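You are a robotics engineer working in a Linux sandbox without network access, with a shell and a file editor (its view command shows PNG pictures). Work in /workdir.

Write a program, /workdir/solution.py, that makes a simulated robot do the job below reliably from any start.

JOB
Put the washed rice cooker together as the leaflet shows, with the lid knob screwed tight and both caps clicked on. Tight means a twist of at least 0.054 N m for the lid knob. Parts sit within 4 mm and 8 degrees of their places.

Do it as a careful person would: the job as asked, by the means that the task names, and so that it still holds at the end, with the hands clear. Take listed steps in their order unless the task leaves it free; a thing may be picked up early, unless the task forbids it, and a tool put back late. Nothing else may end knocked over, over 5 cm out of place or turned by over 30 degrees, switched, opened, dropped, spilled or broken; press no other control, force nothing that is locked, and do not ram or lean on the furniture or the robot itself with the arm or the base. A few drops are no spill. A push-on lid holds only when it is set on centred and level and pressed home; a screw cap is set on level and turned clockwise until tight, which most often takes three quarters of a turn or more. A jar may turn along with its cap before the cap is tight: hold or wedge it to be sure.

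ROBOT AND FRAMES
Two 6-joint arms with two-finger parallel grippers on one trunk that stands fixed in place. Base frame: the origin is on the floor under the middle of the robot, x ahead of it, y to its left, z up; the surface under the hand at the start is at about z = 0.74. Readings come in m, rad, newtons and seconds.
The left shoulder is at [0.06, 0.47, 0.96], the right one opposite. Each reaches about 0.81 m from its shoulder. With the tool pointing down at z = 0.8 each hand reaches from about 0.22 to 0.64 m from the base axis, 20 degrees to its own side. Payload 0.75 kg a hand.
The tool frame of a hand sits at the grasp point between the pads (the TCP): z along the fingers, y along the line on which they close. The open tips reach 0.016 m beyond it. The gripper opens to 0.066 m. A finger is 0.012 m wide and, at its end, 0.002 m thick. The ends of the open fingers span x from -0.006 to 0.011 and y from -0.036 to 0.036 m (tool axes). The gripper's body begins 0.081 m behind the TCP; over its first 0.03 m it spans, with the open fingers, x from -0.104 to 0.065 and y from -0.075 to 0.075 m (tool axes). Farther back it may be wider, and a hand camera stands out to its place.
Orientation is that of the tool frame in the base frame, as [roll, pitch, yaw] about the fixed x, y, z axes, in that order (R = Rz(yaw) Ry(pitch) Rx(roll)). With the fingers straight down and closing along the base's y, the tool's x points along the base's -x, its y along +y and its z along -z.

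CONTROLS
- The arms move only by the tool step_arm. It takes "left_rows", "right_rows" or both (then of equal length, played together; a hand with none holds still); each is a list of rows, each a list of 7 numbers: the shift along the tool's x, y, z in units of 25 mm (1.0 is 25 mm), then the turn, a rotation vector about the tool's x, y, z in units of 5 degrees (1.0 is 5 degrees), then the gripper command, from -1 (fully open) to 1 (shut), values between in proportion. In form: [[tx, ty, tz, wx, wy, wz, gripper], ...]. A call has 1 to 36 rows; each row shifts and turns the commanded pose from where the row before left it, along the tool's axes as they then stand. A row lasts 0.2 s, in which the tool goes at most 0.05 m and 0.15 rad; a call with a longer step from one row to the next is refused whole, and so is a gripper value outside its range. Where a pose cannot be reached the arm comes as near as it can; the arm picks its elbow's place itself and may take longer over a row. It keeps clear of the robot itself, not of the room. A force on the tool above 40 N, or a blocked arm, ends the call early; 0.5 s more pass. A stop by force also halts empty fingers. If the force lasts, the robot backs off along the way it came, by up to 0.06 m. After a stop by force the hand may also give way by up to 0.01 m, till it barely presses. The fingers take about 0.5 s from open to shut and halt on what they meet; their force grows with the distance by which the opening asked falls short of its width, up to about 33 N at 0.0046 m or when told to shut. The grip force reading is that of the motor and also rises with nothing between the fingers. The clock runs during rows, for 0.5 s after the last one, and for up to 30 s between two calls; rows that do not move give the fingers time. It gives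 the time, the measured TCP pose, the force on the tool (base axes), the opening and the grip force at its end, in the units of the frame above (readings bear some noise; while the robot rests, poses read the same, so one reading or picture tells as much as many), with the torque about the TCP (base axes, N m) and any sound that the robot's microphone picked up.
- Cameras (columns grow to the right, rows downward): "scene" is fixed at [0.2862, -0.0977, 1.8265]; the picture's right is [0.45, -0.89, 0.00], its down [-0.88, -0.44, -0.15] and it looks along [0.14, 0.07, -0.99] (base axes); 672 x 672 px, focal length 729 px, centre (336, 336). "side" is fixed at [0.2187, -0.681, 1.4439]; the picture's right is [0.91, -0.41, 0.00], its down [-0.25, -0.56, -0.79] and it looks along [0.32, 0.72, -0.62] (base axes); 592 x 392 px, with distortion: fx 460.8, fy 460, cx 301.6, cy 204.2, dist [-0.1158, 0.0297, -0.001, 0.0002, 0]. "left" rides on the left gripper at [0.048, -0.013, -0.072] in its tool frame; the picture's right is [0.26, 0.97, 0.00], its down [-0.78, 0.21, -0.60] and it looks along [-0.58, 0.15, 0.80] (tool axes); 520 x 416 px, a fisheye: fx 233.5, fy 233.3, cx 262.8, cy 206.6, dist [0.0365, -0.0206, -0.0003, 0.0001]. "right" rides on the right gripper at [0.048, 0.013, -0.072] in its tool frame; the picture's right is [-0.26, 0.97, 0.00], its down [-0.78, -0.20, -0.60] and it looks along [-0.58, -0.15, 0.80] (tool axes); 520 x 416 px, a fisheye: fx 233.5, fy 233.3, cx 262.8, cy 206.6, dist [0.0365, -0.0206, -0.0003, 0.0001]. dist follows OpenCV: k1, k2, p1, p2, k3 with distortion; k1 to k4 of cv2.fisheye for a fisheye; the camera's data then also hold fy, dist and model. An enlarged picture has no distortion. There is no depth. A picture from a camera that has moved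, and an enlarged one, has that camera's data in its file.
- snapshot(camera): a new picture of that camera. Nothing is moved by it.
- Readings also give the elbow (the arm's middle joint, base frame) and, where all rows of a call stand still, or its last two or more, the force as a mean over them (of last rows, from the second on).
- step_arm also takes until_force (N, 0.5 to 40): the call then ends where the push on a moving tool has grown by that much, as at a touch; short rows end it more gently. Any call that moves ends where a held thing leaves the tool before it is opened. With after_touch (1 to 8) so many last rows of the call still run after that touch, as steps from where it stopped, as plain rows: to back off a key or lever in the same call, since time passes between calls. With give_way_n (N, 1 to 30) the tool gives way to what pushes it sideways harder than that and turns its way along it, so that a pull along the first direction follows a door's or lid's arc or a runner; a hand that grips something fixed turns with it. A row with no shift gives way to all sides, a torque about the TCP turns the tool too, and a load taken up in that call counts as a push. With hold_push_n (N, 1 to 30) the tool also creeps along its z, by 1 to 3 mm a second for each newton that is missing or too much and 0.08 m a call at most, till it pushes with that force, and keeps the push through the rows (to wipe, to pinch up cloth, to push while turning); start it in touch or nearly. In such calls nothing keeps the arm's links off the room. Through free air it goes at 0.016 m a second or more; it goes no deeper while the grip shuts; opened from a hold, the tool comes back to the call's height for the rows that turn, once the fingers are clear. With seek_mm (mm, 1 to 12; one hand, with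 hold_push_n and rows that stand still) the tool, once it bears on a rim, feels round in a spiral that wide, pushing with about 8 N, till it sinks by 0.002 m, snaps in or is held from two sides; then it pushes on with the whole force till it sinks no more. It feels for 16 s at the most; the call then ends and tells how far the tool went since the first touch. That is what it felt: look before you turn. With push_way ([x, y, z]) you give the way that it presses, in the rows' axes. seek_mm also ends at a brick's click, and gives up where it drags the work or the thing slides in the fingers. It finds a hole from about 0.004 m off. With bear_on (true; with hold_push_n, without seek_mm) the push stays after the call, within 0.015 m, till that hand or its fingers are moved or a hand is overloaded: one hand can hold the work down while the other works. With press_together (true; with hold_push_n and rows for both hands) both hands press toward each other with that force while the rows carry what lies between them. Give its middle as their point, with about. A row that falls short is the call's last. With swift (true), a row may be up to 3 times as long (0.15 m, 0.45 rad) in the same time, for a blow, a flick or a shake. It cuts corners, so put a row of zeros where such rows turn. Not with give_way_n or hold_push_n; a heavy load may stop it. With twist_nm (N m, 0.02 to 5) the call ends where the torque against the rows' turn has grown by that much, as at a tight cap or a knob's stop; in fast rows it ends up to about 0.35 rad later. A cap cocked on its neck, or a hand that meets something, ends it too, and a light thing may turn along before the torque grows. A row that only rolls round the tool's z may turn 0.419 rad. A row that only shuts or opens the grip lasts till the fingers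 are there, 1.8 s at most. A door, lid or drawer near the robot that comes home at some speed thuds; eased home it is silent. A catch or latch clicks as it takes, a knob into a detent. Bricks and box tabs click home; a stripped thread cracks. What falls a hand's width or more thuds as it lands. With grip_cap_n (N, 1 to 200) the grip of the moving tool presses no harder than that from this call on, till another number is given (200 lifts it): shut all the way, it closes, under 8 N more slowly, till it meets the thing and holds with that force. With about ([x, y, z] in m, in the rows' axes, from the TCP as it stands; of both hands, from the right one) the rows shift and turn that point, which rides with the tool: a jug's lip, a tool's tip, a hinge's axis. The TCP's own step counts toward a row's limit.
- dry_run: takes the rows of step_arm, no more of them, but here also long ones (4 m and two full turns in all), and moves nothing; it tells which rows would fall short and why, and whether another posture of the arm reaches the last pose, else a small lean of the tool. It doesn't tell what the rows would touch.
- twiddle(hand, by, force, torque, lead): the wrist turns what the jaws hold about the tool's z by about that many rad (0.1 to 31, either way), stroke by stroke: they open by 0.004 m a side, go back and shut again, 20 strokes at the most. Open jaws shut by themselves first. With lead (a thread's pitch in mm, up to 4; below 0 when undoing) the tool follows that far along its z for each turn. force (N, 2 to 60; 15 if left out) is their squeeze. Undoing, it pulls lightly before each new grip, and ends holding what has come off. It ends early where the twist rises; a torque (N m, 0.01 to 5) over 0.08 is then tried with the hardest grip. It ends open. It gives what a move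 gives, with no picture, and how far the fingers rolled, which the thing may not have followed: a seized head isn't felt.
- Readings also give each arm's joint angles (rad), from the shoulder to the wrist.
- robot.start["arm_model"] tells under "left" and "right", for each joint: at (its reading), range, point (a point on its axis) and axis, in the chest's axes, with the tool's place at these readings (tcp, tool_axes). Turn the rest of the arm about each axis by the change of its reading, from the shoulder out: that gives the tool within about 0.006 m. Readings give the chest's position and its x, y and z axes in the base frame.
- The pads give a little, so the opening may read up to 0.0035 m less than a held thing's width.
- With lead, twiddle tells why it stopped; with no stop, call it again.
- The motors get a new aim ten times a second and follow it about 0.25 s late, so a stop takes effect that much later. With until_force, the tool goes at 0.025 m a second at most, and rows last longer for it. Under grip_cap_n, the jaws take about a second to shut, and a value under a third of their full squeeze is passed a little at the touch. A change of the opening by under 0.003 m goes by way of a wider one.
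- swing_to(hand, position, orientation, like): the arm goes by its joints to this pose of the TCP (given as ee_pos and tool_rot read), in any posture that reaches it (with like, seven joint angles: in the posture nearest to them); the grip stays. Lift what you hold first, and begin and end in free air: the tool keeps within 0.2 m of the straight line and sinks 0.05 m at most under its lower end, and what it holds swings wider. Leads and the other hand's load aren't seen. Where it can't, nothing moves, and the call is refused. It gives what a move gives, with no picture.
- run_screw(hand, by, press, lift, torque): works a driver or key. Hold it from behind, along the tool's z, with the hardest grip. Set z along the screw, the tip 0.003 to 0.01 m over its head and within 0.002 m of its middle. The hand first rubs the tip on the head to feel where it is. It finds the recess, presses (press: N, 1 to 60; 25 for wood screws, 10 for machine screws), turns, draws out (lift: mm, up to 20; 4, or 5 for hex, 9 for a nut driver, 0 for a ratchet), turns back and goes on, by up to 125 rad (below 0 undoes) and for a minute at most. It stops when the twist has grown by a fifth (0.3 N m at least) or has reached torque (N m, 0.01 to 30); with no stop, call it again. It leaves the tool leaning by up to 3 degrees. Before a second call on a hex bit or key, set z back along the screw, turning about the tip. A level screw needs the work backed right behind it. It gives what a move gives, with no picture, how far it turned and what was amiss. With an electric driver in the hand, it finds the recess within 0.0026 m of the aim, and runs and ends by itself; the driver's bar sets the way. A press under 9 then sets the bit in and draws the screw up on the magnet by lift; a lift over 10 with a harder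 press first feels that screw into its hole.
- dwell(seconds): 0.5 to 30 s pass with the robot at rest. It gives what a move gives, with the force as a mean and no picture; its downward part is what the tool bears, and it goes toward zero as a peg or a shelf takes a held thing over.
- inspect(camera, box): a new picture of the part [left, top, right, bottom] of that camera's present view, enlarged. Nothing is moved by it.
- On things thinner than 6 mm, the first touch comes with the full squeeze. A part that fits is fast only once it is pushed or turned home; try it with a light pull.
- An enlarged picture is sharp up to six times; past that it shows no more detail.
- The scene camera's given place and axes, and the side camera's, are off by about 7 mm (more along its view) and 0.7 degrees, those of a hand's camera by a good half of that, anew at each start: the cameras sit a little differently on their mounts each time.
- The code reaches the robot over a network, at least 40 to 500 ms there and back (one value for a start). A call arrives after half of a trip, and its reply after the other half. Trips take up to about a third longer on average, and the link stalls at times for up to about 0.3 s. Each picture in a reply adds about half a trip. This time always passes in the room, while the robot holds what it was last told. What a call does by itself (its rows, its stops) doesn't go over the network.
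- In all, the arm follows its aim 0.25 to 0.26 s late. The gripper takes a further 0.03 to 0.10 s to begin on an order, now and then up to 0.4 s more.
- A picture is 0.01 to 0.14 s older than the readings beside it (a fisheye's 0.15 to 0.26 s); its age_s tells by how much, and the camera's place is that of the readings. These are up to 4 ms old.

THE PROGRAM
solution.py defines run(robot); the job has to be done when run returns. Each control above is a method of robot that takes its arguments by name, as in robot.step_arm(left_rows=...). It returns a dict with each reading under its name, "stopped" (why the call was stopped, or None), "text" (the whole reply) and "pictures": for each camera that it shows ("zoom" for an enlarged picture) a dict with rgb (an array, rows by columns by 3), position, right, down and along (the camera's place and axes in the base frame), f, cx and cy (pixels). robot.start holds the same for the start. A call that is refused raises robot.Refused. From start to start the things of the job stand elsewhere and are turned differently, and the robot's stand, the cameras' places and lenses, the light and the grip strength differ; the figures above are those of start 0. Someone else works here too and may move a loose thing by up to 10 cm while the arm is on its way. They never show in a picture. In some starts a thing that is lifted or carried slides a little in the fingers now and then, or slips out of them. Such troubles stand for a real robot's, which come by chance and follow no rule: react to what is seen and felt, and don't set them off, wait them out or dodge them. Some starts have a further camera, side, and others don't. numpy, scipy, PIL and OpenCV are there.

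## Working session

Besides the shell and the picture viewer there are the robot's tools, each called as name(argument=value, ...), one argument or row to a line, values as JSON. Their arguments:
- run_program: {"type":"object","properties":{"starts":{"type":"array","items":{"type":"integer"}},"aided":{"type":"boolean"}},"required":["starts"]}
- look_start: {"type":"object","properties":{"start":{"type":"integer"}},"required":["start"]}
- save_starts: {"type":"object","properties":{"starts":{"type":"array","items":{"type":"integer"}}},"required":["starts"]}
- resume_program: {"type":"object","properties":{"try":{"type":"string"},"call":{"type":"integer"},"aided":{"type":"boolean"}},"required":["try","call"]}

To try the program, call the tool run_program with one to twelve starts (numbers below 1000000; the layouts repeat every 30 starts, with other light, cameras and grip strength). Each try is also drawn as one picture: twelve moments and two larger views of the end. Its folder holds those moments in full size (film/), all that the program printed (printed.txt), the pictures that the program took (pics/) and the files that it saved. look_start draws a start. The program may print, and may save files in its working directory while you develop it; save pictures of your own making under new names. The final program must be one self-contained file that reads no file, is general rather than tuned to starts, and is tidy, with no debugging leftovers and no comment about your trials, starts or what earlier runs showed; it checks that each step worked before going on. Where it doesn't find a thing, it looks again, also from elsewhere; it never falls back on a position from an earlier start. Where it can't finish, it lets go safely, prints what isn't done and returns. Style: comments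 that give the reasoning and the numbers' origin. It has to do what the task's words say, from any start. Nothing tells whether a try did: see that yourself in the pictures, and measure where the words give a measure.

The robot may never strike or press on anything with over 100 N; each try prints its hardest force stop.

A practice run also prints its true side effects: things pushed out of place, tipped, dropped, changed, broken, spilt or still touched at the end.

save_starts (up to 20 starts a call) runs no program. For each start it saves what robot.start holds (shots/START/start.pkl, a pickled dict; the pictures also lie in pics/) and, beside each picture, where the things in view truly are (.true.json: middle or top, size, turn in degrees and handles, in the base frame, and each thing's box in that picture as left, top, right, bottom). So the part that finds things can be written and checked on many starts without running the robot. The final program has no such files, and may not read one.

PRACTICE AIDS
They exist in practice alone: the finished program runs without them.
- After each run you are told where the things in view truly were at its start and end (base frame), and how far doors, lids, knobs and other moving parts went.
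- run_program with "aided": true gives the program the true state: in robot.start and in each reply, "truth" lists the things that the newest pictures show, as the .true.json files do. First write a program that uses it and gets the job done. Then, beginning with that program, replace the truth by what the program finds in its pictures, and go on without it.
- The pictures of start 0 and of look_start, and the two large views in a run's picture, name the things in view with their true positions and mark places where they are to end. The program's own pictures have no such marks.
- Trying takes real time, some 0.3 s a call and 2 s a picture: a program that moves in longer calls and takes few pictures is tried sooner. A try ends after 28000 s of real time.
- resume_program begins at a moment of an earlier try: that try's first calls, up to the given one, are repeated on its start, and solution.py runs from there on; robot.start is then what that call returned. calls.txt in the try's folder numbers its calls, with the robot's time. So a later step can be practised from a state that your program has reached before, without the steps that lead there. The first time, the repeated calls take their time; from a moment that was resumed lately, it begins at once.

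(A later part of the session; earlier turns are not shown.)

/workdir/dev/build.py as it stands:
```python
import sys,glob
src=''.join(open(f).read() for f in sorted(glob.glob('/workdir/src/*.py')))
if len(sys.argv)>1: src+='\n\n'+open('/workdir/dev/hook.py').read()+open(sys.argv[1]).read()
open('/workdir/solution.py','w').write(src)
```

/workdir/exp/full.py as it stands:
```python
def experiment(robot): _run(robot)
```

```bash
cd /workdir && cat src/74_find.py src/75_survey.py
```

```text
# ---------------------------------------------------------------- finding a part in a picture

# The parts' colours (see View.coloured). The wood is at about 0.2 red, 0.15 to 0.3 yellow and -0.3 bright.
# Glare makes a colour brighter and paler, but keeps its hue.
COLOURS = {
    'switch cap': lambda red, yellow, bright: red - 1.5 * yellow > 0.22,
    'drip cup': lambda red, yellow, bright: (red + yellow < -0.065) & (np.maximum(red, yellow) < -0.02) & (bright < 0.15),
    'inner pot': lambda red, yellow, bright: (np.hypot(red - 0.01, yellow) < 0.1) & (bright < -0.4),
    'steam basket': lambda red, yellow, bright: (np.hypot(red - 0.01, yellow) < 0.09) & (bright > -0.4),
    'lid': lambda red, yellow, bright: np.hypot(red - 0.01, yellow) < 0.09,
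    'lid knob': lambda red, yellow, bright: (np.hypot(red - 0.01, yellow) < 0.1) * np.where(bright < -0.2, 1, 0.6),
    'vent cap': lambda red, yellow, bright: (red > 0.36) & (yellow > 0.24) & (bright > -1.2) | (
        (red > 0.24) & (abs(yellow - 0.8 * red) < 0.06) & (bright > -0.2)),
    'paddle holder': lambda red, yellow, bright: (red < -0.05) & (yellow > 0.1),
    'paddle': lambda red, yellow, bright: (red > 0.05) & (yellow - red > 0.12) & (bright > -1.3),
}
BOARD = np.array([[-230, -310], [100, 310]]) * MM


def sizes(shifts, angles):
    return np.r_[np.array(shifts) * MM, np.array(angles) * DEG]


def raised(pose, height):
    return shift(Z * height) @ pose


def upright(pose, height):
    """The pose without its tilt, with the point at that height on its axis kept in place."""
    return frame(turns(Z, heading(pose[:3, 0])), carry(pose, Z * height) - Z * height)


def off_board(points):
    """How far beyond each of the board's four edges the points are."""
    return np.concatenate([BOARD[0] - points[..., :2], points[..., :2] - BOARD[1]], -1)


def white_of(view, cooker):
    pixels = view.pixels(carry(cooker.pose, turns(Z, np.arange(36) * 10 * DEG) @ X * 0.073 + Z * 0.105))
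    pixels = pixels[view.shows(pixels)]
    return np.median(sample(view.tone, pixels) @ HUES, 0) if len(pixels) > 8 else np.array([0.04, 0.05, 5.1])


def spots(view, part, white, others, count=7):
    """The likeliest places for a part: patches of its colour and size, rather on the board and not on other things."""
    cell = 2 * MM
    grid = np.stack(np.meshgrid(np.arange(-0.38, 0.26, cell), np.arange(-0.48, 0.48, cell), 0.6 * part.high[2]), -1)[:, :, 0]
    pixels = view.pixels(grid)
    extent = (part.high - part.low)[:2]
    offsets = np.stack(np.meshgrid(*[np.arange(-60, 61) * cell] * 2), -1)
    # Seen from the side, a part's patch is drawn out by its height.
    slant = (view.eye[:2] - BOARD.mean(0)) / view.eye[2]
    along = np.clip(offsets @ unit(slant), *np.array([-0.45, 0.45]) * part.high[2] * norm(slant) * (norm(slant) > 0.7))
    away = norm(offsets - along[..., None] * unit(slant))
    disc, ring = away < np.sqrt(extent.prod()) / 2, abs(away - extent.max() / 2 - 0.009) < 0.006
    taken = np.max([view.cover(thing, thing.pose) for thing in others], 0)
    shown = sample(view.coloured(COLOURS[part.name], white) * (1 - 0.6 * taken), pixels) * view.shows(pixels)
    if part.name == 'paddle':  # it stands out only against the board; the table has its colour
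        shown *= off_board(grid + (grid - view.eye) * grid[..., 2:] / (view.eye - grid)[..., 2:]).max(-1) < -0.005
    worth = cv2.filter2D(shown, -1, disc / disc.sum() - 0.6 * ring / ring.sum())
    worth *= np.exp(-np.maximum(off_board(grid).max(-1) - 0.02, 0) / 0.08)
    found = []
    while len(found) < count and worth.max() > 0.04:
        found.append(grid[np.unravel_index(worth.argmax(), worth.shape)])
        worth[norm(grid - found[-1]) < min(part.radius, 0.04) + 0.008] = 0
    return found


def laid(part, rotation, eye, spot, level, leaning):
    """The pose in which a part, so turned and with its middle on the line of sight to a spot, touches what carries it.

    That is the board or the table, whichever is under its middle, or both if it leans; or else a given `level`.
    """
    points, middle = (np.vstack([part.shape.skin, part.shape.edges[:, :3]]) - part.middle) @ rotation.T, spot
    for _ in range(2):
        floor = level or np.where(off_board(points * leaning + middle).max(1) < 0, 0, -0.01)
        middle = eye + (spot - eye) * ((floor - points[:, 2]).max() - eye[2]) / (spot - eye)[2]
    return frame(rotation, middle - rotation @ part.middle)


def lying(part, eye, spot, level):
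    """Guesses (pose, doubts) at how a part lies at a spot: on any of its sides, and near the board's edge leaning over it."""
    beyond = off_board(spot)
    outward = np.array([-X, -Y, X, Y])[beyond.argmax()]
    leans, guesses = [0], []
    if -0.004 - 0.1 * part.radius < beyond.max() < part.radius and not level:
        leans += [6, 12] if part.radius > 0.06 else [12, 19, 26, 33, 41, 50]
    for rest, lean in itertools.product(part.rests, leans):
        count = 1 if part.name == 'lid' else 24 // part.order if abs(rest[2, 2]) > 0.9 else 24
        for rotation in turn(np.cross(Z, outward) * lean * DEG) @ turns(Z, np.arange(count) * 15 * DEG) @ rest:
            pose = laid(part, rotation, eye, spot, level, lean > 0)
            slack = [15, 15] if level else [0.7, 5] if lean else [0.3, 0.3]
            pivot = frame(turns(Z, heading(outward)), carry(pose, part.middle))
            guesses.append((pose, doubts(pose, pivot, sizes([4, 4, 0.05 * slack[1]], slack + [8]))))
    return guesses


def either_way(view, part, pose):
    """The cup and the holder have much the same outline upside down. The rim of their mouth tells which way it is."""
    facing = unit(view.eye - carry(pose, part.middle)) @ pose[:3, 2]
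    if part.name not in ('drip cup', 'paddle holder') or abs(facing) < 0.22:
        return pose
    toward, away = [pose, pose @ shift(part.middle) @ spin(Y * np.pi) @ shift(-part.middle)][::1 if facing > 0 else -1]
    spread = doubts(toward, shift(carry(pose, part.middle)), sizes([1, 1, 1], [2, 2, 2]))
    place = refine([view], part.shape, toward, spread, (9, 6, 4, 3)).pose
    _, world, pixels, normals = view.edges(part.shape, place)
    local = carry(inverse(place), world)
    rim = (local[:, 2] > part.high[2] - 0.5 * MM) & (abs(local[:, :2]) < -part.low[:2] - 2 * MM).all(1)
    if rim.sum() < 20:
        return pose
    strength = view.match(pixels[rim], normals[rim], 2.5)[1].mean()
    note('mouth', part.name, 'facing %.2f' % facing, rim.sum(), round(strength, 2))
    return toward if strength > 0.55 else away if strength < 0.35 else pose  # a rim gives 0.7 or more, a floor about 0.2


def match(view, part, guesses, white, radius):
    """The best of some guesses at a part's pose. Its score also tells how well it covers the patch of its colour."""
    starts = [(worth, len(view.edges(part.shape, pose, 6)[0]), pose, spread) for guess, spread in guesses for worth, pose in
              slides(view, part.shape, guess, radius, 1, level=True, steps=5 if len(guesses) > 30 else 16)]
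    tried = {id(s): s for key in (lambda s: s[0], lambda s: (s[0] - 0.1) * s[1], lambda s: s[0] * (tilt(s[2]) < 0.05))
             for s in sorted(starts, key=key)[-8:]}
    colour, best = view.coloured(COLOURS[part.name], white), (0, Fit(None, 0.0, None, 0))
    steps = np.clip(np.hypot(*map(norm, view.slopes(1.5))) - EDGE_STEP, 0, 0.3)
    for _, _, pose, spread in tried.values():
        fit = refine([view], part.shape, pose, spread, (16, 12, 8, 6, 4, 3))
        cover = view.cover(part, fit.pose)
        rim = cv2.dilate(cover, np.ones((15, 15))) - cover
        stands_out = (colour * cover).sum() / (cover.sum() + 1) - (colour * rim).sum() / (rim.sum() + 1)
        fit.score += 0.45 * min(stands_out - (0 if part.name == 'paddle' else 0.7), 0)  # the paddle is much like the wood
        # The right pose also leaves no edge on the part unexplained. Most parts stand upright, and few lean.
        drawn = np.zeros_like(cover)
        drawn[tuple(view.edges(part.shape, fit.pose)[2].round().astype(int).T[::-1])] = 1
        own = steps * (cover + rim * colour)
        explained = (own * cv2.dilate(drawn, np.ones((9, 9)))).sum() / (own.sum() + 1e-6)
        likely = 1.05 ** (tilt(fit.pose) < 1) * 1.1 ** (abs(pose[2, :3]).max() > 0.999)
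        best = max(best, (fit.score * explained ** 2 * likely, fit), key=lambda b: b[0])
    return best[1]


def darkness(view, part, pose):
    """How much darker than the face on either side of it a cap's or the knob's hole is, if the part lies like this."""
    across, beside = np.array([-1, 0, 1]) * MM, part.high[0] * (0.8 if part.name == 'vent cap' else 0.6)
    lines = np.array([[(x, y, 0) for y in 1.5 * across] for x in (-beside, beside, *across)])
    tones = sample(view.tone, view.pixels(carry(pose, lines)))[..., 0].mean(1)
    return tones[:2].min() - tones[2:].min()


# ---------------------------------------------------------------- finding the parts

class Survey(Cell):
    """Knows where the parts are."""

    def __init__(self, robot):
        super().__init__(robot)
        self.parts = make_parts()
        self.things.update({part.name: part for part in self.parts})
        self.in_hand = None  # the arm, the part as it sits in it, and where it was taken from
        self.tried = set()  # the parts that a hand has brought to the cooker

    def home(self, part):
        """Where the part belongs, given where the thing that carries it is."""
        base = self.things[part.base]
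        return upright(base.pose @ inverse(base.home) @ part.home, part.depth)

    def seated(self, part):
        if part.pose is None or part.name not in self.tried:
            return False
        off = part.offset(part.pose, self.home(part))
        if part.name == 'paddle':  # little of it shows from above, but only its holder can keep it upright there
            return norm(off[:3]) < 16 * MM and norm(off[3:5]) < 15 * DEG
        free_to_turn = part.name == 'lid' and self.seated(self.things['lid knob'])
        return (norm(off[:2]) < 6 * MM and -4 * MM < off[2] < part.proud + 3.5 * MM and norm(off[3:5]) < 10 * DEG and
                (abs(off[5]) < 7.5 * DEG or free_to_turn))

    def settle(self, part):
        """A seated part's height is known better than a picture tells it; a round one counts as turned like its base."""
        home = self.home(part)
        if part.name != 'paddle holder':
            part.pose = upright(part.pose, 0)
        if part.order > 2:
            part.pose[:3, :3] = home[:3, :3]
        part.pose[2, 3] = home[2, 3]

    def screens(self, point, *without):
        return [(t.shape, t.pose) for t in self.obstacles('table', 'board', 'trunk', *without)
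                if norm(t.centre - point) < t.radius + 0.15]

    def clear_view(self, point=None, radius=None):
        for arm in self.arms:
            self.park(arm)
        return self.scene_view(point, radius)

    def look_from(self, point, side):
        """Brings a hand's camera high over the things to where it sees a point from about that side, and gives the arm."""
        best = -np.inf, None, None
        for arm in self.arms:
            course = heading(point - carry(arm.origin, arm.shoulder))
            places = [point * [1, 1, 0] + [dx, dy, 0.25] for dx, dy in itertools.product(np.arange(-4, 5) * 0.05, repeat=2)]
            poses = np.array([tool_pose(place, course + swing * DEG, lean * DEG) for place in places
                              for swing in range(-90, 181, 90) for lean in (-20, 0, 25)])
            joints, eyes = arm.solve(poses), arm.eye_pose(poses)
            sight = unit(point - eyes[:, :3, 3])
            fingers = unit(carry(poses, PAD) - eyes[:, :3, 3])
            able = (arm.room(joints) > 0.15) & (dot(sight, eyes[:, :3, 2]) > 0.75) & (dot(sight, fingers) < 0.97)
            rays = point - sight[:, None] * np.arange(0.03, 0.2, 0.01)[:, None]
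            free = clearance(shift(rays.reshape(-1, 3)), np.zeros((1, 4)), self.obstacles('board', 'table', 'trunk'))
            blocked = free.reshape(len(rays), -1).min(1) < 0.01
            worth = np.where(able, np.minimum(-sight @ side, 0.5) - 0.05 * norm(joints - arm.joints) - blocked, -np.inf)
            best = max(best, (worth.max(), arm, joints[worth.argmax()]), key=lambda b: b[0])
        _, arm, joints = best
        if arm is None:
            raise Trouble('no hand can look there')
        self.park(self.arms[arm is self.arms[0]])
        arm.opening = OPEN
        self.travel(arm, joints)
        return arm

    def eyes(self):
        """Ways to take pictures: from above, and then from the hands over several places on the board."""
        yield self.clear_view
        for x, y in itertools.product((-0.2, 0.05), (-0.22, 0.22)):
            yield self.look_from(np.array([x, y, 0]), -unit(np.array([x, y, 0]))).close_view

    def level(self, part, eye, spot):
        """The height of any other thing that the line of sight to a spot meets, or 0."""
        points = eye + (spot - eye) * ((np.arange(0.18, 0.002, -MM) - eye[2]) / (spot - eye)[2])[:, None]
        met = clearance(shift(points), np.zeros((1, 4)), self.obstacles(part.name, 'trunk')) < 0
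        return points[met.argmax(), 2] * met.any()

    def search(self, part, eye, known):
        """Looks for a part at the patches of its colour and at the known poses. Gives the best fit and its picture."""
        whole = eye()
        white, best = white_of(whole, self.things['cooker']), (Fit(None, 0.0, None, 0), None)
        places = spots(whole, part, white, self.obstacles(part.name, 'board', 'table', 'trunk'))
        for spot in places[:2] + [carry(pose, part.middle) for pose in known] + places[2:]:
            view = eye(spot, max(0.08 * norm(whole.eye - spot), part.radius + 0.025))
            if view is None:
                continue
            view.screens += self.screens(spot, part.name)
            guesses = lying(part, view.eye, spot, self.level(part, view.eye, spot))
            guesses += [(pose, doubts(pose, shift(carry(pose, part.middle)), sizes([3, 3, 1], [3, 3, 5]))) for pose in known]
            fit = match(view, part, guesses, white, 0.25 * part.radius + 0.003)
            twin = self.things.get({'lid': 'steam basket', 'steam basket': 'lid'}.get(part.name))
            if twin and twin.pose is None and match(view, twin, lying(twin, view.eye, spot, 0), white, 0.02).score > fit.score:
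                continue  # these two have the same outline
            note('search', part.name, spot * 1e3, round(fit.score, 2))
            best = max(best, (fit, view), key=lambda b: b[0].score)
            if fit.score > PLAIN:
                break
        return best

    def search_all(self, part, known):
        """Searches from above and then from the hands, until the part is seen surely. Gives the best fit and its picture."""
        best = Fit(None, 0.0, None, 0), None
        for eye in self.eyes():
            best = max(best, self.search(part, eye, known), key=lambda b: b[0].score)
            if best[0].score > (SEEN if part.name == 'paddle' else SURE):  # the paddle shows little against the wood
                break
        return best

    def find(self, part):
        """Finds a part wherever it is."""
        if part.name == 'paddle' and 'stand' not in self.things and self.find_stand():
            return
        known = [self.home(part)] if part.name in self.tried else []
        if part.name == 'paddle' and 'stand' in self.things:
            known.append(raised(self.things['stand'].pose, 2 * MM))
        part.pose = None
        fit, view = self.search_all(part, known)
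        if fit.score < SEEN:
            raise Trouble(f'the {part.name} is nowhere to be seen')
        pose = fit.pose
        mark([view], part.shape, pose)
        if part.name == 'lid':
            pose = find_turn(view, pose, inverse(part.home) @ self.things['vent cap'].home, vent_shape()).pose
        part.pose = either_way(view, part, pose)
        if part.name in ('switch cap', 'lid knob', 'vent cap') and not self.seated(part):
            part.pose = self.find_hole(part, view)
        part.lies_flat = abs(part.pose[2, :3]).max() > np.cos(2 * DEG) and carry(part.pose, part.shape.skin)[:, 2].min() < 1 * MM

    def find_stand(self):
        """The paddle in its stand shows more edges than either does alone. Tells whether they were found."""
        both = Thing('paddle', paddle_shape(stood=True))
        both.rests, both.order = [np.eye(3)], 2
        fit, view = self.search_all(both, [])
        if fit.score > SEEN:
            mark([view], both.shape, fit.pose)
            self.things['stand'] = Thing('stand', stand_shape(), fit.pose)
            self.things['paddle'].pose = raised(fit.pose, 2 * MM)
        return fit.score > SEEN

    def find_hole(self, part, view):
        """The caps and the knob have the same outline on several of their sides. Only their hole tells which it is."""
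        count = 4 if part.name == 'switch cap' else 2
        poses = [part.pose @ shift(part.middle) @ spin(Y * 2 * np.pi * k / count) @ shift(-part.middle) for k in range(count)]
        poses.sort(key=lambda pose: unit(view.eye - part.centre) @ pose[:3, 2])  # by how well the hole would show
        poses.sort(key=lambda pose: pose[2, 2] > 0.6)
        for pose in poses[:-1]:
            seen, place = view, pose
            if unit(pose[:3, 3] - view.eye) @ pose[:3, 2] < 0.25:
                seen = self.look_from(pose[:3, 3], -pose[:3, 2]).close_view(part.centre, part.radius + 0.015)
                place = locate([seen], part.shape, [pose], sizes([3, 3, 1], [1, 1, 2]), 0.008).pose
            note('hole', part.name, pose[:3, 2], 'sight %.2f' % (unit(pose[:3, 3] - seen.eye) @ pose[:3, 2]), 'dark %.2f' % darkness(seen, part, place)); mark([seen], part.shape, place)
            if darkness(seen, part, place) > 0.18:  # a hole gives 0.3 to 1, a plain face under 0.1
                return pose
        return poses[-1]

    def still_there(self, part):
        """Looks from above whether a part is where it was."""
        view = self.clear_view(part.centre, max(0.083, part.radius + 0.025))
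        view.screens = self.screens(part.centre)
        spread = doubts(part.pose, shift(part.centre), sizes([2, 2, 0.1], [0.2, 0.2, 1]))
        fit = locate([view], part.shape, [part.pose], spread, 0.003, level=True)
        note('check', part.name, round(fit.score, 2), gap(part.pose, fit.pose) * 1e3); mark([view], part.shape, fit.pose)
        if fit.score > SEEN:
            part.pose = fit.pose
        return fit.score > SEEN

    def check(self, part):
        if part.pose is None or not self.still_there(part):
            self.find(part)

    def strayed(self, part):
        """Tells whether a fitted part has left its place and is clearly seen at another."""
        pose = part.pose
        if not self.still_there(part):
            fit, _ = self.search(part, self.clear_view, [pose])
            if fit.score > SURE and norm(carry(fit.pose, part.middle) - part.centre) > 0.015:
                return True
        part.pose = pose
        return False

    def check_cooker(self):
        """The cooker is light and may have been shifted, with all that sits on it."""
        cooker = self.things['cooker']
        riders = [part for part in self.parts if self.seated(part)]
        spread, fits = sizes([5, 5, 0.01], [0.01, 0.01, 5]), []
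        for radius, yaws in ((0.01, [0]), (0.12, range(-180, 180, 10))):
            view = self.clear_view(cooker.centre, 0.13 + radius)
            view.screens = [(part.shape, part.pose) for part in riders if radius < 0.1]
            guesses = [cooker.pose @ spin(Z * yaw * DEG) for yaw in yaws]
            fits.append(locate([view], cooker.shape, guesses, spread, radius, 3 + len(yaws) // 3, level=True))
            note('cooker', round(fits[-1].score, 2), gap(np.eye(4), fits[-1].pose) * 1e3)
            fit = max(fits, key=lambda f: f.score)
            if fit.score > 0.33:
                break
        if fit.score < SEEN:
            raise Trouble('the cooker is not to be seen')
        for part in riders:
            part.pose = fit.pose @ inverse(cooker.pose) @ part.pose
        cooker.pose = fit.pose

    def sight_lid(self):
        """Finds the lid on the cooker from above: its middle by the knob, and its turn by the vent or the vent's cap."""
        lid, knob, cap = (self.things[name] for name in ('lid', 'lid knob', 'vent cap'))
        capped, vent = self.seated(cap), inverse(lid.home) @ cap.home

        def sight(view):
            fit = locate([view], knob.shape, [knob.pose], sizes([4, 4, 0.01], [0.01] * 3), 0.012, level=True)
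            if fit.score < SEEN:
                raise Trouble('the knob is not on the lid')
            centred = shift((fit.pose - lid.pose)[:3, 3] * [1, 1, 0]) @ lid.pose
            mark([view], knob.shape, fit.pose)
            return find_turn(view, centred, vent, cap.shape if capped else vent_shape())

        found = sight(self.clear_view(knob.centre, 0.08))
        knob.pose[:2, 3] = lid.pose[:2, 3] = found.pose[:2, 3]
        note('lid', round(found.score, 2), heading(found.pose[:3, 0]) / DEG)
        if found.score < PLAIN:  # a scene camera that looks in from the side shows the vent poorly
            close = sight(self.look_from(knob.centre, 0.6 * Z).close_view(knob.centre, 0.06))
            note('lid close', round(close.score, 2), heading(close.pose[:3, 0]) / DEG)
            found = max(found, close, key=lambda f: f.score)
        if found.score < SEEN:
            raise Trouble('the vent is not to be seen')
        lid.pose[:3, :3] = found.pose[:3, :3]
        if capped:
            cap.pose = lid.pose @ vent


def find_turn(view, pose, place, shape):
    """The turn about its own axis at which a round thing shows a small shape that sits at a place on it."""
    poses = pose @ frame(turns(Z, np.arange(0, 360, 3) * DEG))
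    worth = [view.strength(*view.edges(shape, p @ place)[2:], 1.5).sum() for p in poses]
    pose = poses[np.argmax(worth)]
    fit = refine([view], shape, pose @ place, doubts(pose @ place, pose, sizes([0.5, 0.5, 0.1], [0.1, 0.1, 5])), (8, 5, 3, 3))
    fit.pose = pose @ spin(Z * heading(carry(inverse(pose), fit.pose[:3, 3])))
    return fit
```

```bash
cd /workdir && cat src/80_hands.py
```

```text
# ---------------------------------------------------------------- handling parts

FOOT = 38 * MM  # so far from its axis the cooker rocks; empty, it does so under 5 N on its switch
KNOB_HOLD = 17.5 * MM  # high on the knob, so that the fingers pass over the vent and its cap


class Hands(Survey):
    """Takes parts, sets them down, presses and turns them."""

    def hand_views(self, arm, point, radius, wide=False, load=None):
        """An enlarged picture of a ball, and the whole picture if that is asked for or the ball is too near."""
        close = arm.close_view(point, radius)
        wide = wide or not close or radius > 0.6 * norm(point - arm.eye_pose()[:3, 3])
        views = [view for view in (close, wide and arm.view()) if view]
        for view in views:
            view.screens += self.screens(point, load and load.name) + ([(load.shape, view.tool @ load.pose)] if load else [])
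        return views

    def sight_part(self, arm, part, loose):
        """Finds a part anew with the camera of the hand that is over it. A loose one may lean or stand at another height."""
        views = self.hand_views(arm, part.centre, part.radius + 0.014)
        spread = sizes([3, 3, 2 if loose else 0.6], [5 if loose else 0.4] * 2 + [0.1 if part.order > 2 else 6])
        spread = doubts(part.pose, frame(part.pose[:3, :3], part.centre) if part.order > 2 and tilt(part.pose) < 1 else
                        shift(part.centre), spread)
        fit = locate(views, part.shape, [part.pose], spread, 0.008, level=True)
        if fit.score < PLAIN:  # from above, the step from the board to the table is easily mistaken
            other = locate(views, part.shape, [raised(part.pose, step) for step in (-0.01, 0.01)], spread, 0.012, level=True)
            fit = other if other.score > fit.score + 0.12 else fit
        note('look', part.name, round(fit.score, 2), fit.count, gap(part.pose, fit.pose) * 1e3); mark(views, part.shape, fit.pose)
        if fit.score < SEEN:
            raise Trouble(f'the {part.name} is not where it should be')
        part.pose = either_way(views[0], part, fit.pose)

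    def widest(self, tool, width, least):
        """The widest opening around a part that leaves the fingers room."""
        openings = np.minimum(width + np.linspace(WIDE_GAP, least, 5), OPEN)
        free = np.array([clearance(tool[None], hand_balls(o), self.obstacles(), 2.5 * MM)[0] for o in openings])
        return openings[(free > free.max() - 0.3 * MM).argmax()]

    def come_over(self, arm, tool, load=None):
        for other in self.arms:
            if other is not arm:
                self.park(other)
        self.travel(arm, arm.solve(tool), load, pace=0.03 if load else 0.045)

    def take(self, part, move):
        """Lifts a part and gives it as it sits in the hand; None if a close look calls for another grasp."""
        arm, planned = move.arm, part.pose
        TAG[0] = 'pick'
        arm.opening = self.widest(move.pick, move.width, TIGHT_GAP)
        self.come_over(arm, backed(move.pick, 0.04))
        self.sight_part(arm, part, loose=not part.lies_flat)
        tool = part.pose @ move.grasp
        free = clearance(tool[None], hand_balls(move.width + TIGHT_GAP), self.obstacles(part.name))[0]
        if norm(gap(planned, part.pose)[3:]) > 12 * DEG or arm.room(arm.solve(tool)) < -0.03 or free < -1.5 * MM:
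            return None
        arm.lower(tool, PAD, 0.5 * MM, within=1.2 * MM, way=way_out(tool))
        if part.name == 'lid':  # its stud is only 11 mm long, so the tips go right down to its foot
            arm.sink(raised(tool, -1 * MM), PAD, 0)
        note('pick miss', arm.miss(tool, PAD) * 1e3)
        arm.grip(move.width)
        st(arm, 'shut')
        # Shutting centres the part between the pads and turns it square to them.
        off = gap(shift(PAD), inverse(tool) @ arm.pose() @ shift(PAD)) * [1, 0, 1, 0, 1, 0]
        held = part.at(inverse(move.grasp @ nudged(shift(PAD), off) @ shift(-PAD)))
        self.in_hand = arm, held, part.pose
        sunk = part.name == 'paddle' or norm(part.centre[:2] - self.home(part)[:2, 3]) < 0.02
        arm.line(raised(arm.pose(), max(0.03, sunk * part.depth + 0.015)), pace=0.012)
        st(arm, 'lifted')
        arm.check_hold(move.width)
        if part.name == 'lid':  # so short a hold has nothing to spare
            before = arm.pose() @ held.pose
            self.sight_held(self.hand_views(arm, before[:3, 3], part.radius, load=held), held)
            if (before - arm.pose() @ held.pose)[2, 3] > 4 * MM:
                raise Trouble('the lid has slid in the fingers')
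        return held

    def sight_held(self, views, held):
        """Finds how the part sits in the fingers: it may have slid between the pads, or turned about their line."""
        view = views[-1] if held.radius > 0.05 else views[0]
        pads = view.tool @ shift(PAD)

        def fit_from(dx, dz, angle, reaches=(20, 14, 9, 6, 4, 3)):
            pose = pads @ frame(turns(Y, angle * DEG), [dx * MM, 0, dz * MM]) @ shift(-PAD) @ held.pose
            return refine([view], held.shape, pose, doubts(pose, pads, sizes([1.5, 0.4, 1.5], [2, 5, 2])), reaches)

        fits = [fit_from(0, 0, 0), fit_from(0, 0, 0, (9, 6, 4, 3))]
        slid = [fit_from(*start) for start in itertools.product((0, -4, 4), (0, -4, 4), (0, -10, 10)) if any(start)]
        if max(fit.score for fit in fits + slid) < 0.4:
            slid += [fit_from(*start) for start in itertools.product((-9, -4, 0, 4, 9), (-9, 0, 5, 10), (-32, -20, 0, 20, 32))]
        # Most parts don't slide, and few by much.
        fit = max(fits + slid, key=lambda f: f.evidence * (1.15 if f in fits else 1) /
                  (1 + (norm(gap(view.tool @ held.pose, f.pose)[3:]) / (22 * DEG)) ** 2))
        note('held', round(fits[0].score, 2), fits[0].count, round(fit.score, 2), fit.count, gap(held.pose, inverse(view.tool) @ fit.pose) * 1e3); mark([view], held.shape, fit.pose)
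        if fit.score < SEEN:
            raise Trouble(f'the {held.name} sits askew in the fingers')
        held.pose = inverse(view.tool) @ fit.pose
        for view in views:
            view.screens[-1] = (held.shape, view.tool @ held.pose)

    def sight_base(self, views, part):
        """How far the thing that will carry the part is seen from where it should be, as this arm has it."""
        base = self.things[part.base]
        wobble = 3 if part.name == 'paddle' else 0.5  # the holder hangs loosely on its tongue
        spread = sizes([2, 2, 1], [wobble, wobble, 0.01 if base.order > 2 else 1.5])
        spread = doubts(base.pose, shift(base.centre), spread)
        fit = refine(views, base.shape, base.pose, spread, (14, 9, 6, 4, 3))
        plain = base.order <= 2 and fit.count > 60  # the round ones are mostly hidden by what goes into them
        if plain and fit.score < SURE:
            pushed = locate(views, base.shape, [base.pose], spread, 0.01, level=True)
            fit = pushed if pushed.score > fit.score + 0.04 else fit
        note('base', base.name, round(fit.score, 2), fit.count, gap(base.pose, fit.pose) * 1e3); mark(views, base.shape, fit.pose)
        if plain and fit.score < SEEN:
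            raise Trouble(f'the {base.name} is not where it should be')
        return fit.pose @ inverse(base.pose) if fit.evidence > 3 else np.eye(4)

    def tipping(self, views, part):
        """How the cooker is seen to have tipped toward a part that presses on its side."""
        base = self.things[part.base]
        if base.name != 'cooker':
            return np.eye(4)
        pivot = base.pose @ spin(Z * heading(part.home[:3, 3])) @ shift(X * FOOT)
        poses = [pivot @ spin(Y * angle * DEG) @ inverse(pivot) @ base.pose for angle in (0, 3, 6, 10, 14)]
        fits = [refine(views, base.shape, pose, doubts(pose, pivot, sizes([2, 2, 0.5], [0.5, 4, 1.5])), (14, 9, 6, 4, 3))
                for pose in poses]
        note('tipping', *['%.2f/%.1f' % (f.score, tilt(f.pose) / DEG) for f in fits])
        return max(fits, key=lambda f: f.score).pose @ inverse(base.pose)

    def put(self, part, move, held):
        """Brings the held part over its goal, looks at both, and lets it down."""
        arm, goal = move.arm, move.goal
        fitting = norm((goal - self.home(part))[:3, 3]) < 0.01
        depth = part.depth * fitting
        TAG[0] = 'put'
        for each in self.arms:
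            each.heard = ''

        def look():
            arm.check_hold(move.width)
            views = self.hand_views(arm, carry(arm.pose() @ held.pose, held.middle * [1, 1, 0.3]), part.radius + 0.025, fitting, held)
            self.sight_held(views, held)
            return views

        if fitting:
            self.tried.add(part.name)
        self.come_over(arm, raised(goal @ inverse(held.pose), depth + 0.028), held)
        rocked = 0
        for attempt in range(7):
            arm.lower(goal @ inverse(held.pose), held.pose[:3, 3], depth + 0.014, within=3 * MM)
            views = look()
            aim = upright(self.sight_base(views, part) @ goal, depth) if fitting else goal
            if fitting and part.base == 'lid':  # it lies loosely on the stack, and a try may have shifted it
                self.things['lid'].pose[:2, 3] += (aim - goal)[:2, 3]
                goal = shift((aim - goal)[:3, 3] * [1, 1, 0]) @ goal
            tool = aim @ inverse(held.pose)
            way = np.array([raised(goal @ inverse(held.pose), height) for height in (0, depth / 2, depth)])
            free = clearance(way, hand_balls(move.width), self.obstacles(part.name)).min()
            note('room', arm.room(arm.solve(way)), 'free %.1f' % (free * 1e3), 'elbow %.2f' % arm.joints[2])
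            if arm.room(arm.solve(way)).min() < -0.06 or free < -1 * MM:
                raise Trouble(f'the {part.name} has turned too far in the fingers')
            if self.seat(arm, tool, held.pose[:3, 3], depth, attempt):
                if not fitting or part.radius > 0.05:
                    break
                # A small part that was merely pushed back in the fingers, or has tipped the cooker, would fall off.
                place = self.tipping(look(), part) @ goal
                note('left', (inverse(place) @ arm.pose() @ held.pose)[:3, 3] * 1e3)
                if (inverse(place) @ arm.pose() @ held.pose)[2, 3] < depth - 3 * MM:
                    break
                rocked += 1
            arm.line(raised(tool, depth + 0.028), pace=0.012)
            if rocked > 2:
                raise Trouble(f'the {part.name} stays on top')
        else:
            raise Trouble(f'the {part.name} would not go in')
        part.pose, part.lies_flat = upright(arm.pose() @ held.pose, 0) if fitting else goal, not fitting
        part.pose[2, 3] = goal[2, 3]
        self.let_go(arm, move.width)
        TAG[0] = 'after'
        self.sight_part(arm, part, loose=fitting)

    def seat(self, arm, goal, foot, depth, attempt=0):
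        """Lets a part down. Where it meets a rim, it is lifted and tried again a little aside. Tells whether it is in."""
        # A picture tells least along its line of sight, so the search is widest that way. The long parts have more play.
        sight = turns(Z, heading(goal[:3, 3] - arm.eye_pose(goal)[:3, 3]))
        stride = np.array([0.7, 0.4, 0]) * MM * (2 if depth > 0.03 else 1)
        height, wedged = depth, 0
        for peck in (0, 2 * attempt + 1, 2 * attempt + 2):
            aside = turns(Z, 2.4 * peck)[:, 0] * np.sqrt(peck)  # turns of the golden angle cover a disc evenly
            aim = shift(sight @ (aside * stride)) @ goal
            if depth < 0.012:
                height = max(height, depth)  # a cap is lifted clear, so that it drags nothing along
            miss = arm.lower(aim, foot, height + 2.5 * MM, 0.5 * MM if depth < 0.012 or peck else 1 * MM, floor=min(height, depth) - 2.5 * MM)
            note('peck', peck, (aim - goal)[:2, 3] * 1e3, 'hover', miss * 1e3)
            height = arm.sink(aim, foot, depth - 3 * MM)
            wedged += height < depth - 4 * MM
            if height < 3 * MM or wedged > 2 or not depth:
                return True
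        return False

    def let_go(self, arm, width):
        arm.set_fingers(self.widest(arm.pose(), width, DROP_GAP))
        self.in_hand = None
        st(arm, 'open')
        arm.line(backed(arm.pose(), 0.04), pace=0.012)

    def press(self, cap):
        """Presses on a cap with the shut fingertips, harder and harder till it snaps."""
        # The switch stands out beyond the foot of the light cooker, which tips unless the push is drawn inward.
        outer = cap.base == 'cooker'
        if outer:
            self.check_cooker()
        inward = self.things['cooker'].pose[:3, 0] * 1.2 * MM * outer
        spot = (2 * outer, 0, cap.high[2] / MM + 7.7)  # the tips reach 7.7 mm below the pads' middle
        presser = Part(cap.name, cap.shape, cap.base, (0, 0, 0), 0, 1, [(spot, axis, 0, 0) for axis in around(12)])
        place = self.home(cap)
        place[2, 3] += 1.4 * MM  # so high a cap stands until it snaps
        moves = cheapest([station(self.arms, presser, place, 0.02)] * 2, self.obstacles(cap.name), most=1)
        if not moves:
            raise Trouble(f'the {cap.name} is out of reach')
        arm, tool = moves[0].arm, moves[0].pick
        note('press', desc(moves[0]))
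        TAG[0] = 'press'
        arm.opening = 0.004
        self.come_over(arm, raised(tool, 0.03))
        arm.lower(tool, PAD, 2 * MM, within=1.2 * MM)
        for push in range(4, 23, 3):
            miss = arm.miss(tool, PAD) * [1, 1, 0, 1, 1, 1]
            miss[:3] += inward * (push > 4)
            arm.creep(miss, PAD, push=push)
            note('push', push, arm.miss(tool, PAD) * 1e3); st(arm)
            if 'snap' in arm.heard or arm.miss(tool, PAD)[2] > 6 * MM:  # so low, the cooker tips or the tips slid off
                break
        arm.line(raised(arm.pose(), 0.04), pace=0.006)
        if 'snap' not in arm.heard:
            raise Trouble(f'the {cap.name} did not click')
        cap.pose = self.home(cap)

    def sweep(self, point):
        """The arm and the poses of the widest stroke about a point, anticlockwise and 3 degrees apart.

        The knob is too far off for a hand that points straight down, so the hand leans and swings round it.
        """
        best = -np.inf, None, None
        for arm, lean in itertools.product(self.arms, np.arange(20, 66, 5) * DEG):
            courses = heading(point - carry(arm.origin, arm.shoulder)) + np.arange(-60, 61, 3) * DEG
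            tools = tool_pose(point, courses, lean) @ shift(-PAD)
            able = np.minimum(*[arm.room(arm.solve(raised(tools, height))) for height in (0, 0.02)]) > 0.1
            able &= clearance(tools, hand_balls(0.044), self.obstacles('lid knob', 'lid', 'vent cap')) > 0.008
            first, last = np.flatnonzero(np.r_[True, ~able[:21]])[-1], 20 + np.flatnonzero(np.r_[~able[20:], True])[0]
            if (last - first) * 3 * DEG - 0.6 * lean > best[0] and last - first > 3:
                best = (last - first) * 3 * DEG - 0.6 * lean, arm, tools[first:last]
        if best[1] is None:
            raise Trouble('the knob is out of reach')
        return best[1:]

    def turn_knob(self, angle, push):
        """Turns the knob stroke by stroke, pressing it down, and leads it to the cooker's axis. Gives the hand's turn."""
        knob = self.things['lid knob']
        point = np.r_[self.things['cooker'].pose[:2, 3], knob.home[2, 3] + KNOB_HOLD]
        arm, tools = self.sweep(point)
        span = (len(tools) - 1) * 3 * DEG
        strokes = max(int(np.ceil(abs(angle) / span)), 1)
        middle = spin(Z * span / 2) @ shift(-point) @ tools[0]
        path = frame(turns(Z, np.linspace(-0.5, 0.5, len(tools)) * angle / strokes), point) @ middle
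        note('strokes', arm.name, strokes, angle / strokes / DEG, 'lean', 180 - tilt(path[0]) / DEG)
        arm.opening, turned = 0.044, 0.0
        self.come_over(arm, raised(path[0], 0.03))
        # Shutting takes the knob to the middle between the fingers, so the arm's error that way has to be known.
        astray, seen, across = (knob.pose[:3, 3] - point) * [1, 1, 0], knob.at(knob.pose), path[0][:3, 1]
        if strokes == 1:
            self.sight_part(arm, seen, loose=True)
        error = across * ((seen.centre - knob.centre) @ across)
        path, point = shift(error) @ path, point + error
        for stroke in range(strokes):
            if stroke:
                arm.follow(arm.solve(raised(path[::-1], 6 * MM)))
            miss = arm.lower(shift(astray) @ path[0], PAD, 1 * MM, within=1.5 * MM)
            arm.grip(0.032)
            before = arm.pose()
            hub, astray = carry(inverse(before), point + astray) * [1, 0, 1], 0 * astray
            arm.creep(np.zeros(6), PAD, push=push)
            st(arm, 'push')
            arm.follow(arm.solve(raised(path[1:], -miss[2])), pace=0.024 if abs(angle) > 0.5 else 0.006, push=push)
            st(arm, 'turn')
            for _ in range(3 * (strokes == 1 and push > 0)):
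                miss = np.r_[(point - carry(arm.pose(), hub)) * [1, 1, 0], gap(arm.pose(), path[-1])[3:]]
                note('   centre', miss * 1e3)
                if norm(miss[:3]) > 0.8 * MM:
                    arm.creep(miss, hub, push=4, gain=0.8)
            turned += gap(before, arm.pose())[5]
            arm.opening = 0.044  # the fingers are quicker than the arm, so they are off before the push is
            arm.follow([arm.joints])
        arm.line(raised(arm.pose(), 0.03), pace=0.012)
        return turned
```

```bash
cd /workdir && cat src/90_job.py; python3 dev/build.py exp/full.py; python3 -c "import ast;ast.parse(open('solution.py').read())"
```

```text
# ---------------------------------------------------------------- the job

THREAD = 1080 * DEG  # the knob starts 3 mm above its seat and sinks 1 mm a turn


class Job(Hands):
    """Fits the parts in the leaflet's order and checks each."""

    def __init__(self, robot):
        super().__init__(robot)
        self.fast = set()  # the caps that have snapped, and the knob once it is tight
        self.wound = 0.0  # how far the knob has been screwed on

    def prepare(self):
        """Finds the cooker, learns the arms' errors, and finds the parts, the large ones first."""
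        for arm in self.arms:
            arm.follow([arm.rest])
        if not any(self.find_cooker(radius) for radius in (0.09, 0.05, 0.14)):
            raise Trouble('the cooker is not to be seen')
        self.things['unknown'] = Thing('unknown', Shape().block(cuboid(-300, 200, -400, 400, 0, 150), spacing=0), np.eye(4))
        for arm in self.arms:
            self.calibrate(arm)
            self.park(arm)
        del self.things['unknown']
        TAG[0] = 'survey'
        for part in sorted(self.parts, key=lambda part: -part.radius):
            with contextlib.suppress(Trouble):  # it is looked for again when its turn comes
                self.find(part)

    def bring_home(self, part):
        """Makes the next move that the part needs."""
        goal = raised(self.home(part), part.proud)
        if part.name == 'lid':
            goal = goal @ spin(Z * 3 * DEG)  # the knob will drag it round by about as much
        moves = plan(self.arms, part, self.obstacles(part.name), goal)
        if part.name == 'vent cap' and (not moves or moves[-1].cost > VENT_LIMIT) and abs(self.lid_turn()) < 0.5:
            return self.screw(self.handy_turn(part))
        if not moves:
            raise Trouble(f'no way to take the {part.name} to its place')
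        note('=====', part.name, *[desc(m) for m in moves])
        try:
            held = self.take(part, moves[0])
            if held:
                self.put(part, moves[0], held)
        except Trouble:
            part.shun(moves[0].row)
            raise

    def lid_turn(self):
        return wrap(heading(self.things['lid'].pose[:3, 0]) - heading(self.things['cooker'].pose[:3, 0]))

    def lid_shift(self):
        return norm((self.things['lid'].pose - self.things['cooker'].pose)[:2, 3])

    def handy_turn(self, cap):
        """Behind the knob the vent may be out of reach. This is the turn of the lid that brings it best to hand."""
        lid, costs = self.things['lid'], {}
        for angle in np.array([-60, 60, -90, 90, -120, 120]) * DEG:
            turned = lid.at(lid.pose @ spin(Z * (angle - self.lid_turn())))
            goal = raised(turned.pose @ inverse(lid.home) @ cap.home, cap.proud)
            moves = plan(self.arms, cap, self.obstacles(cap.name, 'lid') + [turned], goal)
            costs[angle] = sum(move.cost + MOVE_COST for move in moves) + abs(angle) if moves else np.inf
        note('handy', costs)
        return min(costs, key=costs.get)

    def sight_lid(self):
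        knob = self.things['lid knob']  # from the side, its height has to be known to tell its place
        knob.pose[2, 3] = self.home(knob)[2, 3] + knob.proud * max(1 - self.wound / THREAD, 0)
        super().sight_lid()

    def screw(self, wanted=0.0):
        """Screws the knob tight, and leaves the lid centred and at the wanted turn.

        The lid is held by nothing but its friction under the hand's push, so it turns along as soon as the twist
        passes that friction's. This shows that the knob is tight and keeps the thread from harm.
        """
        TAG[0] = 'screw'
        self.sight_lid()
        proven, lag = False, 2 * DEG  # under a hard push the knob falls some degrees behind the hand
        for count in range(18):
            before = self.lid_turn()
            off = wrap(before - wanted)
            if proven and abs(off) < (10 if wanted else 3.5) * DEG:
                if wanted or self.lid_shift() < (1.6 + 0.1 * count) * MM:  # well within the 4 mm that are asked
                    return
                self.turn_knob(0, 4)
                self.sight_lid()
                note('CENTRED', self.lid_turn() / DEG, self.lid_shift() * 1e3); tr(self)
                continue
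            if 'lid knob' not in self.fast:
                angle, push = -np.clip(max(THREAD - self.wound + 5 * DEG, (self.wound - THREAD) / 2), 15 * DEG, 330 * DEG), 6
            elif off > 3.5 * DEG:
                angle, push = -off - lag, 10
            else:  # back, with no push, to a little beyond its place, so that the last turn is a tightening one
                angle, push = 9 * DEG - off, 0
            turned = self.turn_knob(angle, push)
            self.sight_lid()
            followed = wrap(self.lid_turn() - before - turned / 2) + turned / 2
            self.wound -= turned - followed
            note('TURNED', np.array([turned, followed, self.wound, self.lid_turn()]) / DEG, 'centre', (self.things['lid'].pose - self.things['cooker'].pose)[:2, 3] * 1e3); tr(self)
            dragged = followed / turned > 0.6 or -followed > 3.5 * DEG - 0.02 * turned
            proven = push > 6 and (dragged or proven)
            if push > 6:
                lag = np.clip(followed - turned, 0, 8 * DEG)
            if dragged:
                self.fast.add('lid knob')
            elif push <= 6 or turned < -13 * DEG:
                self.fast.discard('lid knob')
        raise Trouble('the knob would not come tight with the lid in place')

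    def fasten(self, part):
        """Screws or clicks on a part that sits in its place."""
        if part.name == 'lid knob':
            self.screw()
        if part.name.endswith('cap') and part.name not in self.fast:
            if not any('snap' in arm.heard for arm in self.arms):
                self.press(part)
            self.fast.add(part.name)
        if part.name == 'vent cap' and 'lid knob' in self.fast:
            self.sight_lid()
            note('LID', self.lid_turn() / DEG, self.lid_shift() * 1e3); tr(self)
            if abs(self.lid_turn()) > 4.5 * DEG or self.lid_shift() > 2.8 * MM:
                self.screw()

    def fit(self, part, look):
        """Goes on with a part, after a look at it, until it is in its place and fast. Tells whether it is."""
        troubles = []
        for arm in self.arms:
            arm.heard = ''
        for _ in range(14):
            try:
                if look:
                    TAG[0] = 'check'
                    self.check_cooker()
                    look(part)
                    look = None
                if self.seated(part):
                    self.settle(part)
                    self.fasten(part)
                    return True
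                self.fast.discard(part.name)
                self.bring_home(part)
            except (Trouble, self.robot.Refused, np.linalg.LinAlgError) as trouble:
                print(f'{part.name}: {trouble}.'); note('TROUBLE', trouble)
                self.recover()
                look = self.find
                troubles.append(str(trouble))
                if troubles.count(str(trouble)) > 4:
                    break
        return False

    def work(self):
        """Fits all parts, then looks over the ones that show. Gives the names of those that are not done."""
        done = {'cooker': True}
        for part in self.parts:
            done[part.name] = done[part.base] and self.fit(part, self.check)
            note('FIT', part.name, done[part.name], self.fast); tr(self, part.name); save_state(self, f's{self.parts.index(part) + 1}.pkl')
        TAG[0] = 'review'
        self.check_cooker()
        for part in self.parts:
            if done[part.name] and part.name not in ('inner pot', 'steam basket', 'lid') and self.strayed(part):
                done[part.name] = self.fit(part, self.find)
        return [name for name in done if not done[name]]

    def recover(self):
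        """Sets down what a hand still holds where it came from, and frees both hands."""
        if self.in_hand:
            arm, held, origin = self.in_hand
            self.in_hand = None
            try:
                arm.check_hold(arm.width)
                tool = origin @ inverse(held.pose)
                arm.line(raised(arm.pose(), held.depth + 0.01), pace=0.012)
                stood = held.name == 'paddle' and tilt(origin) < 0.3
                self.come_over(arm, raised(tool, 0.02 + (held.depth if stood else held.radius)), held)
                if stood:  # it came from its stand, and would fall beside it
                    any(self.seat(arm, tool, held.pose[:3, 3], 0.032, attempt) for attempt in range(3))
                else:
                    arm.sink(raised(tool, 1 * MM), PAD, np.inf)  # by feel, as it may hang askew
            except Trouble:
                pass
        for arm in self.arms:
            for _ in range(3):
                try:
                    if not self.parked(arm):
                        arm.set_fingers(arm.width + 0.008)
                        arm.line(backed(arm.pose(), 0.04), pace=0.012)
                        self.park(arm)
                    break
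                except Trouble:
                    pass


def run(robot):
    job = Job(robot)
    try:
        job.prepare()
        left = job.work()
    except (Trouble, robot.Refused) as trouble:
        print(f'Stopped: {trouble}.')
        left = [part.name for part in job.parts if not job.seated(part)]
    job.recover()
    print('Not done: ' + ', '.join(left) + '.' if left else 'The rice cooker is put together.')
```

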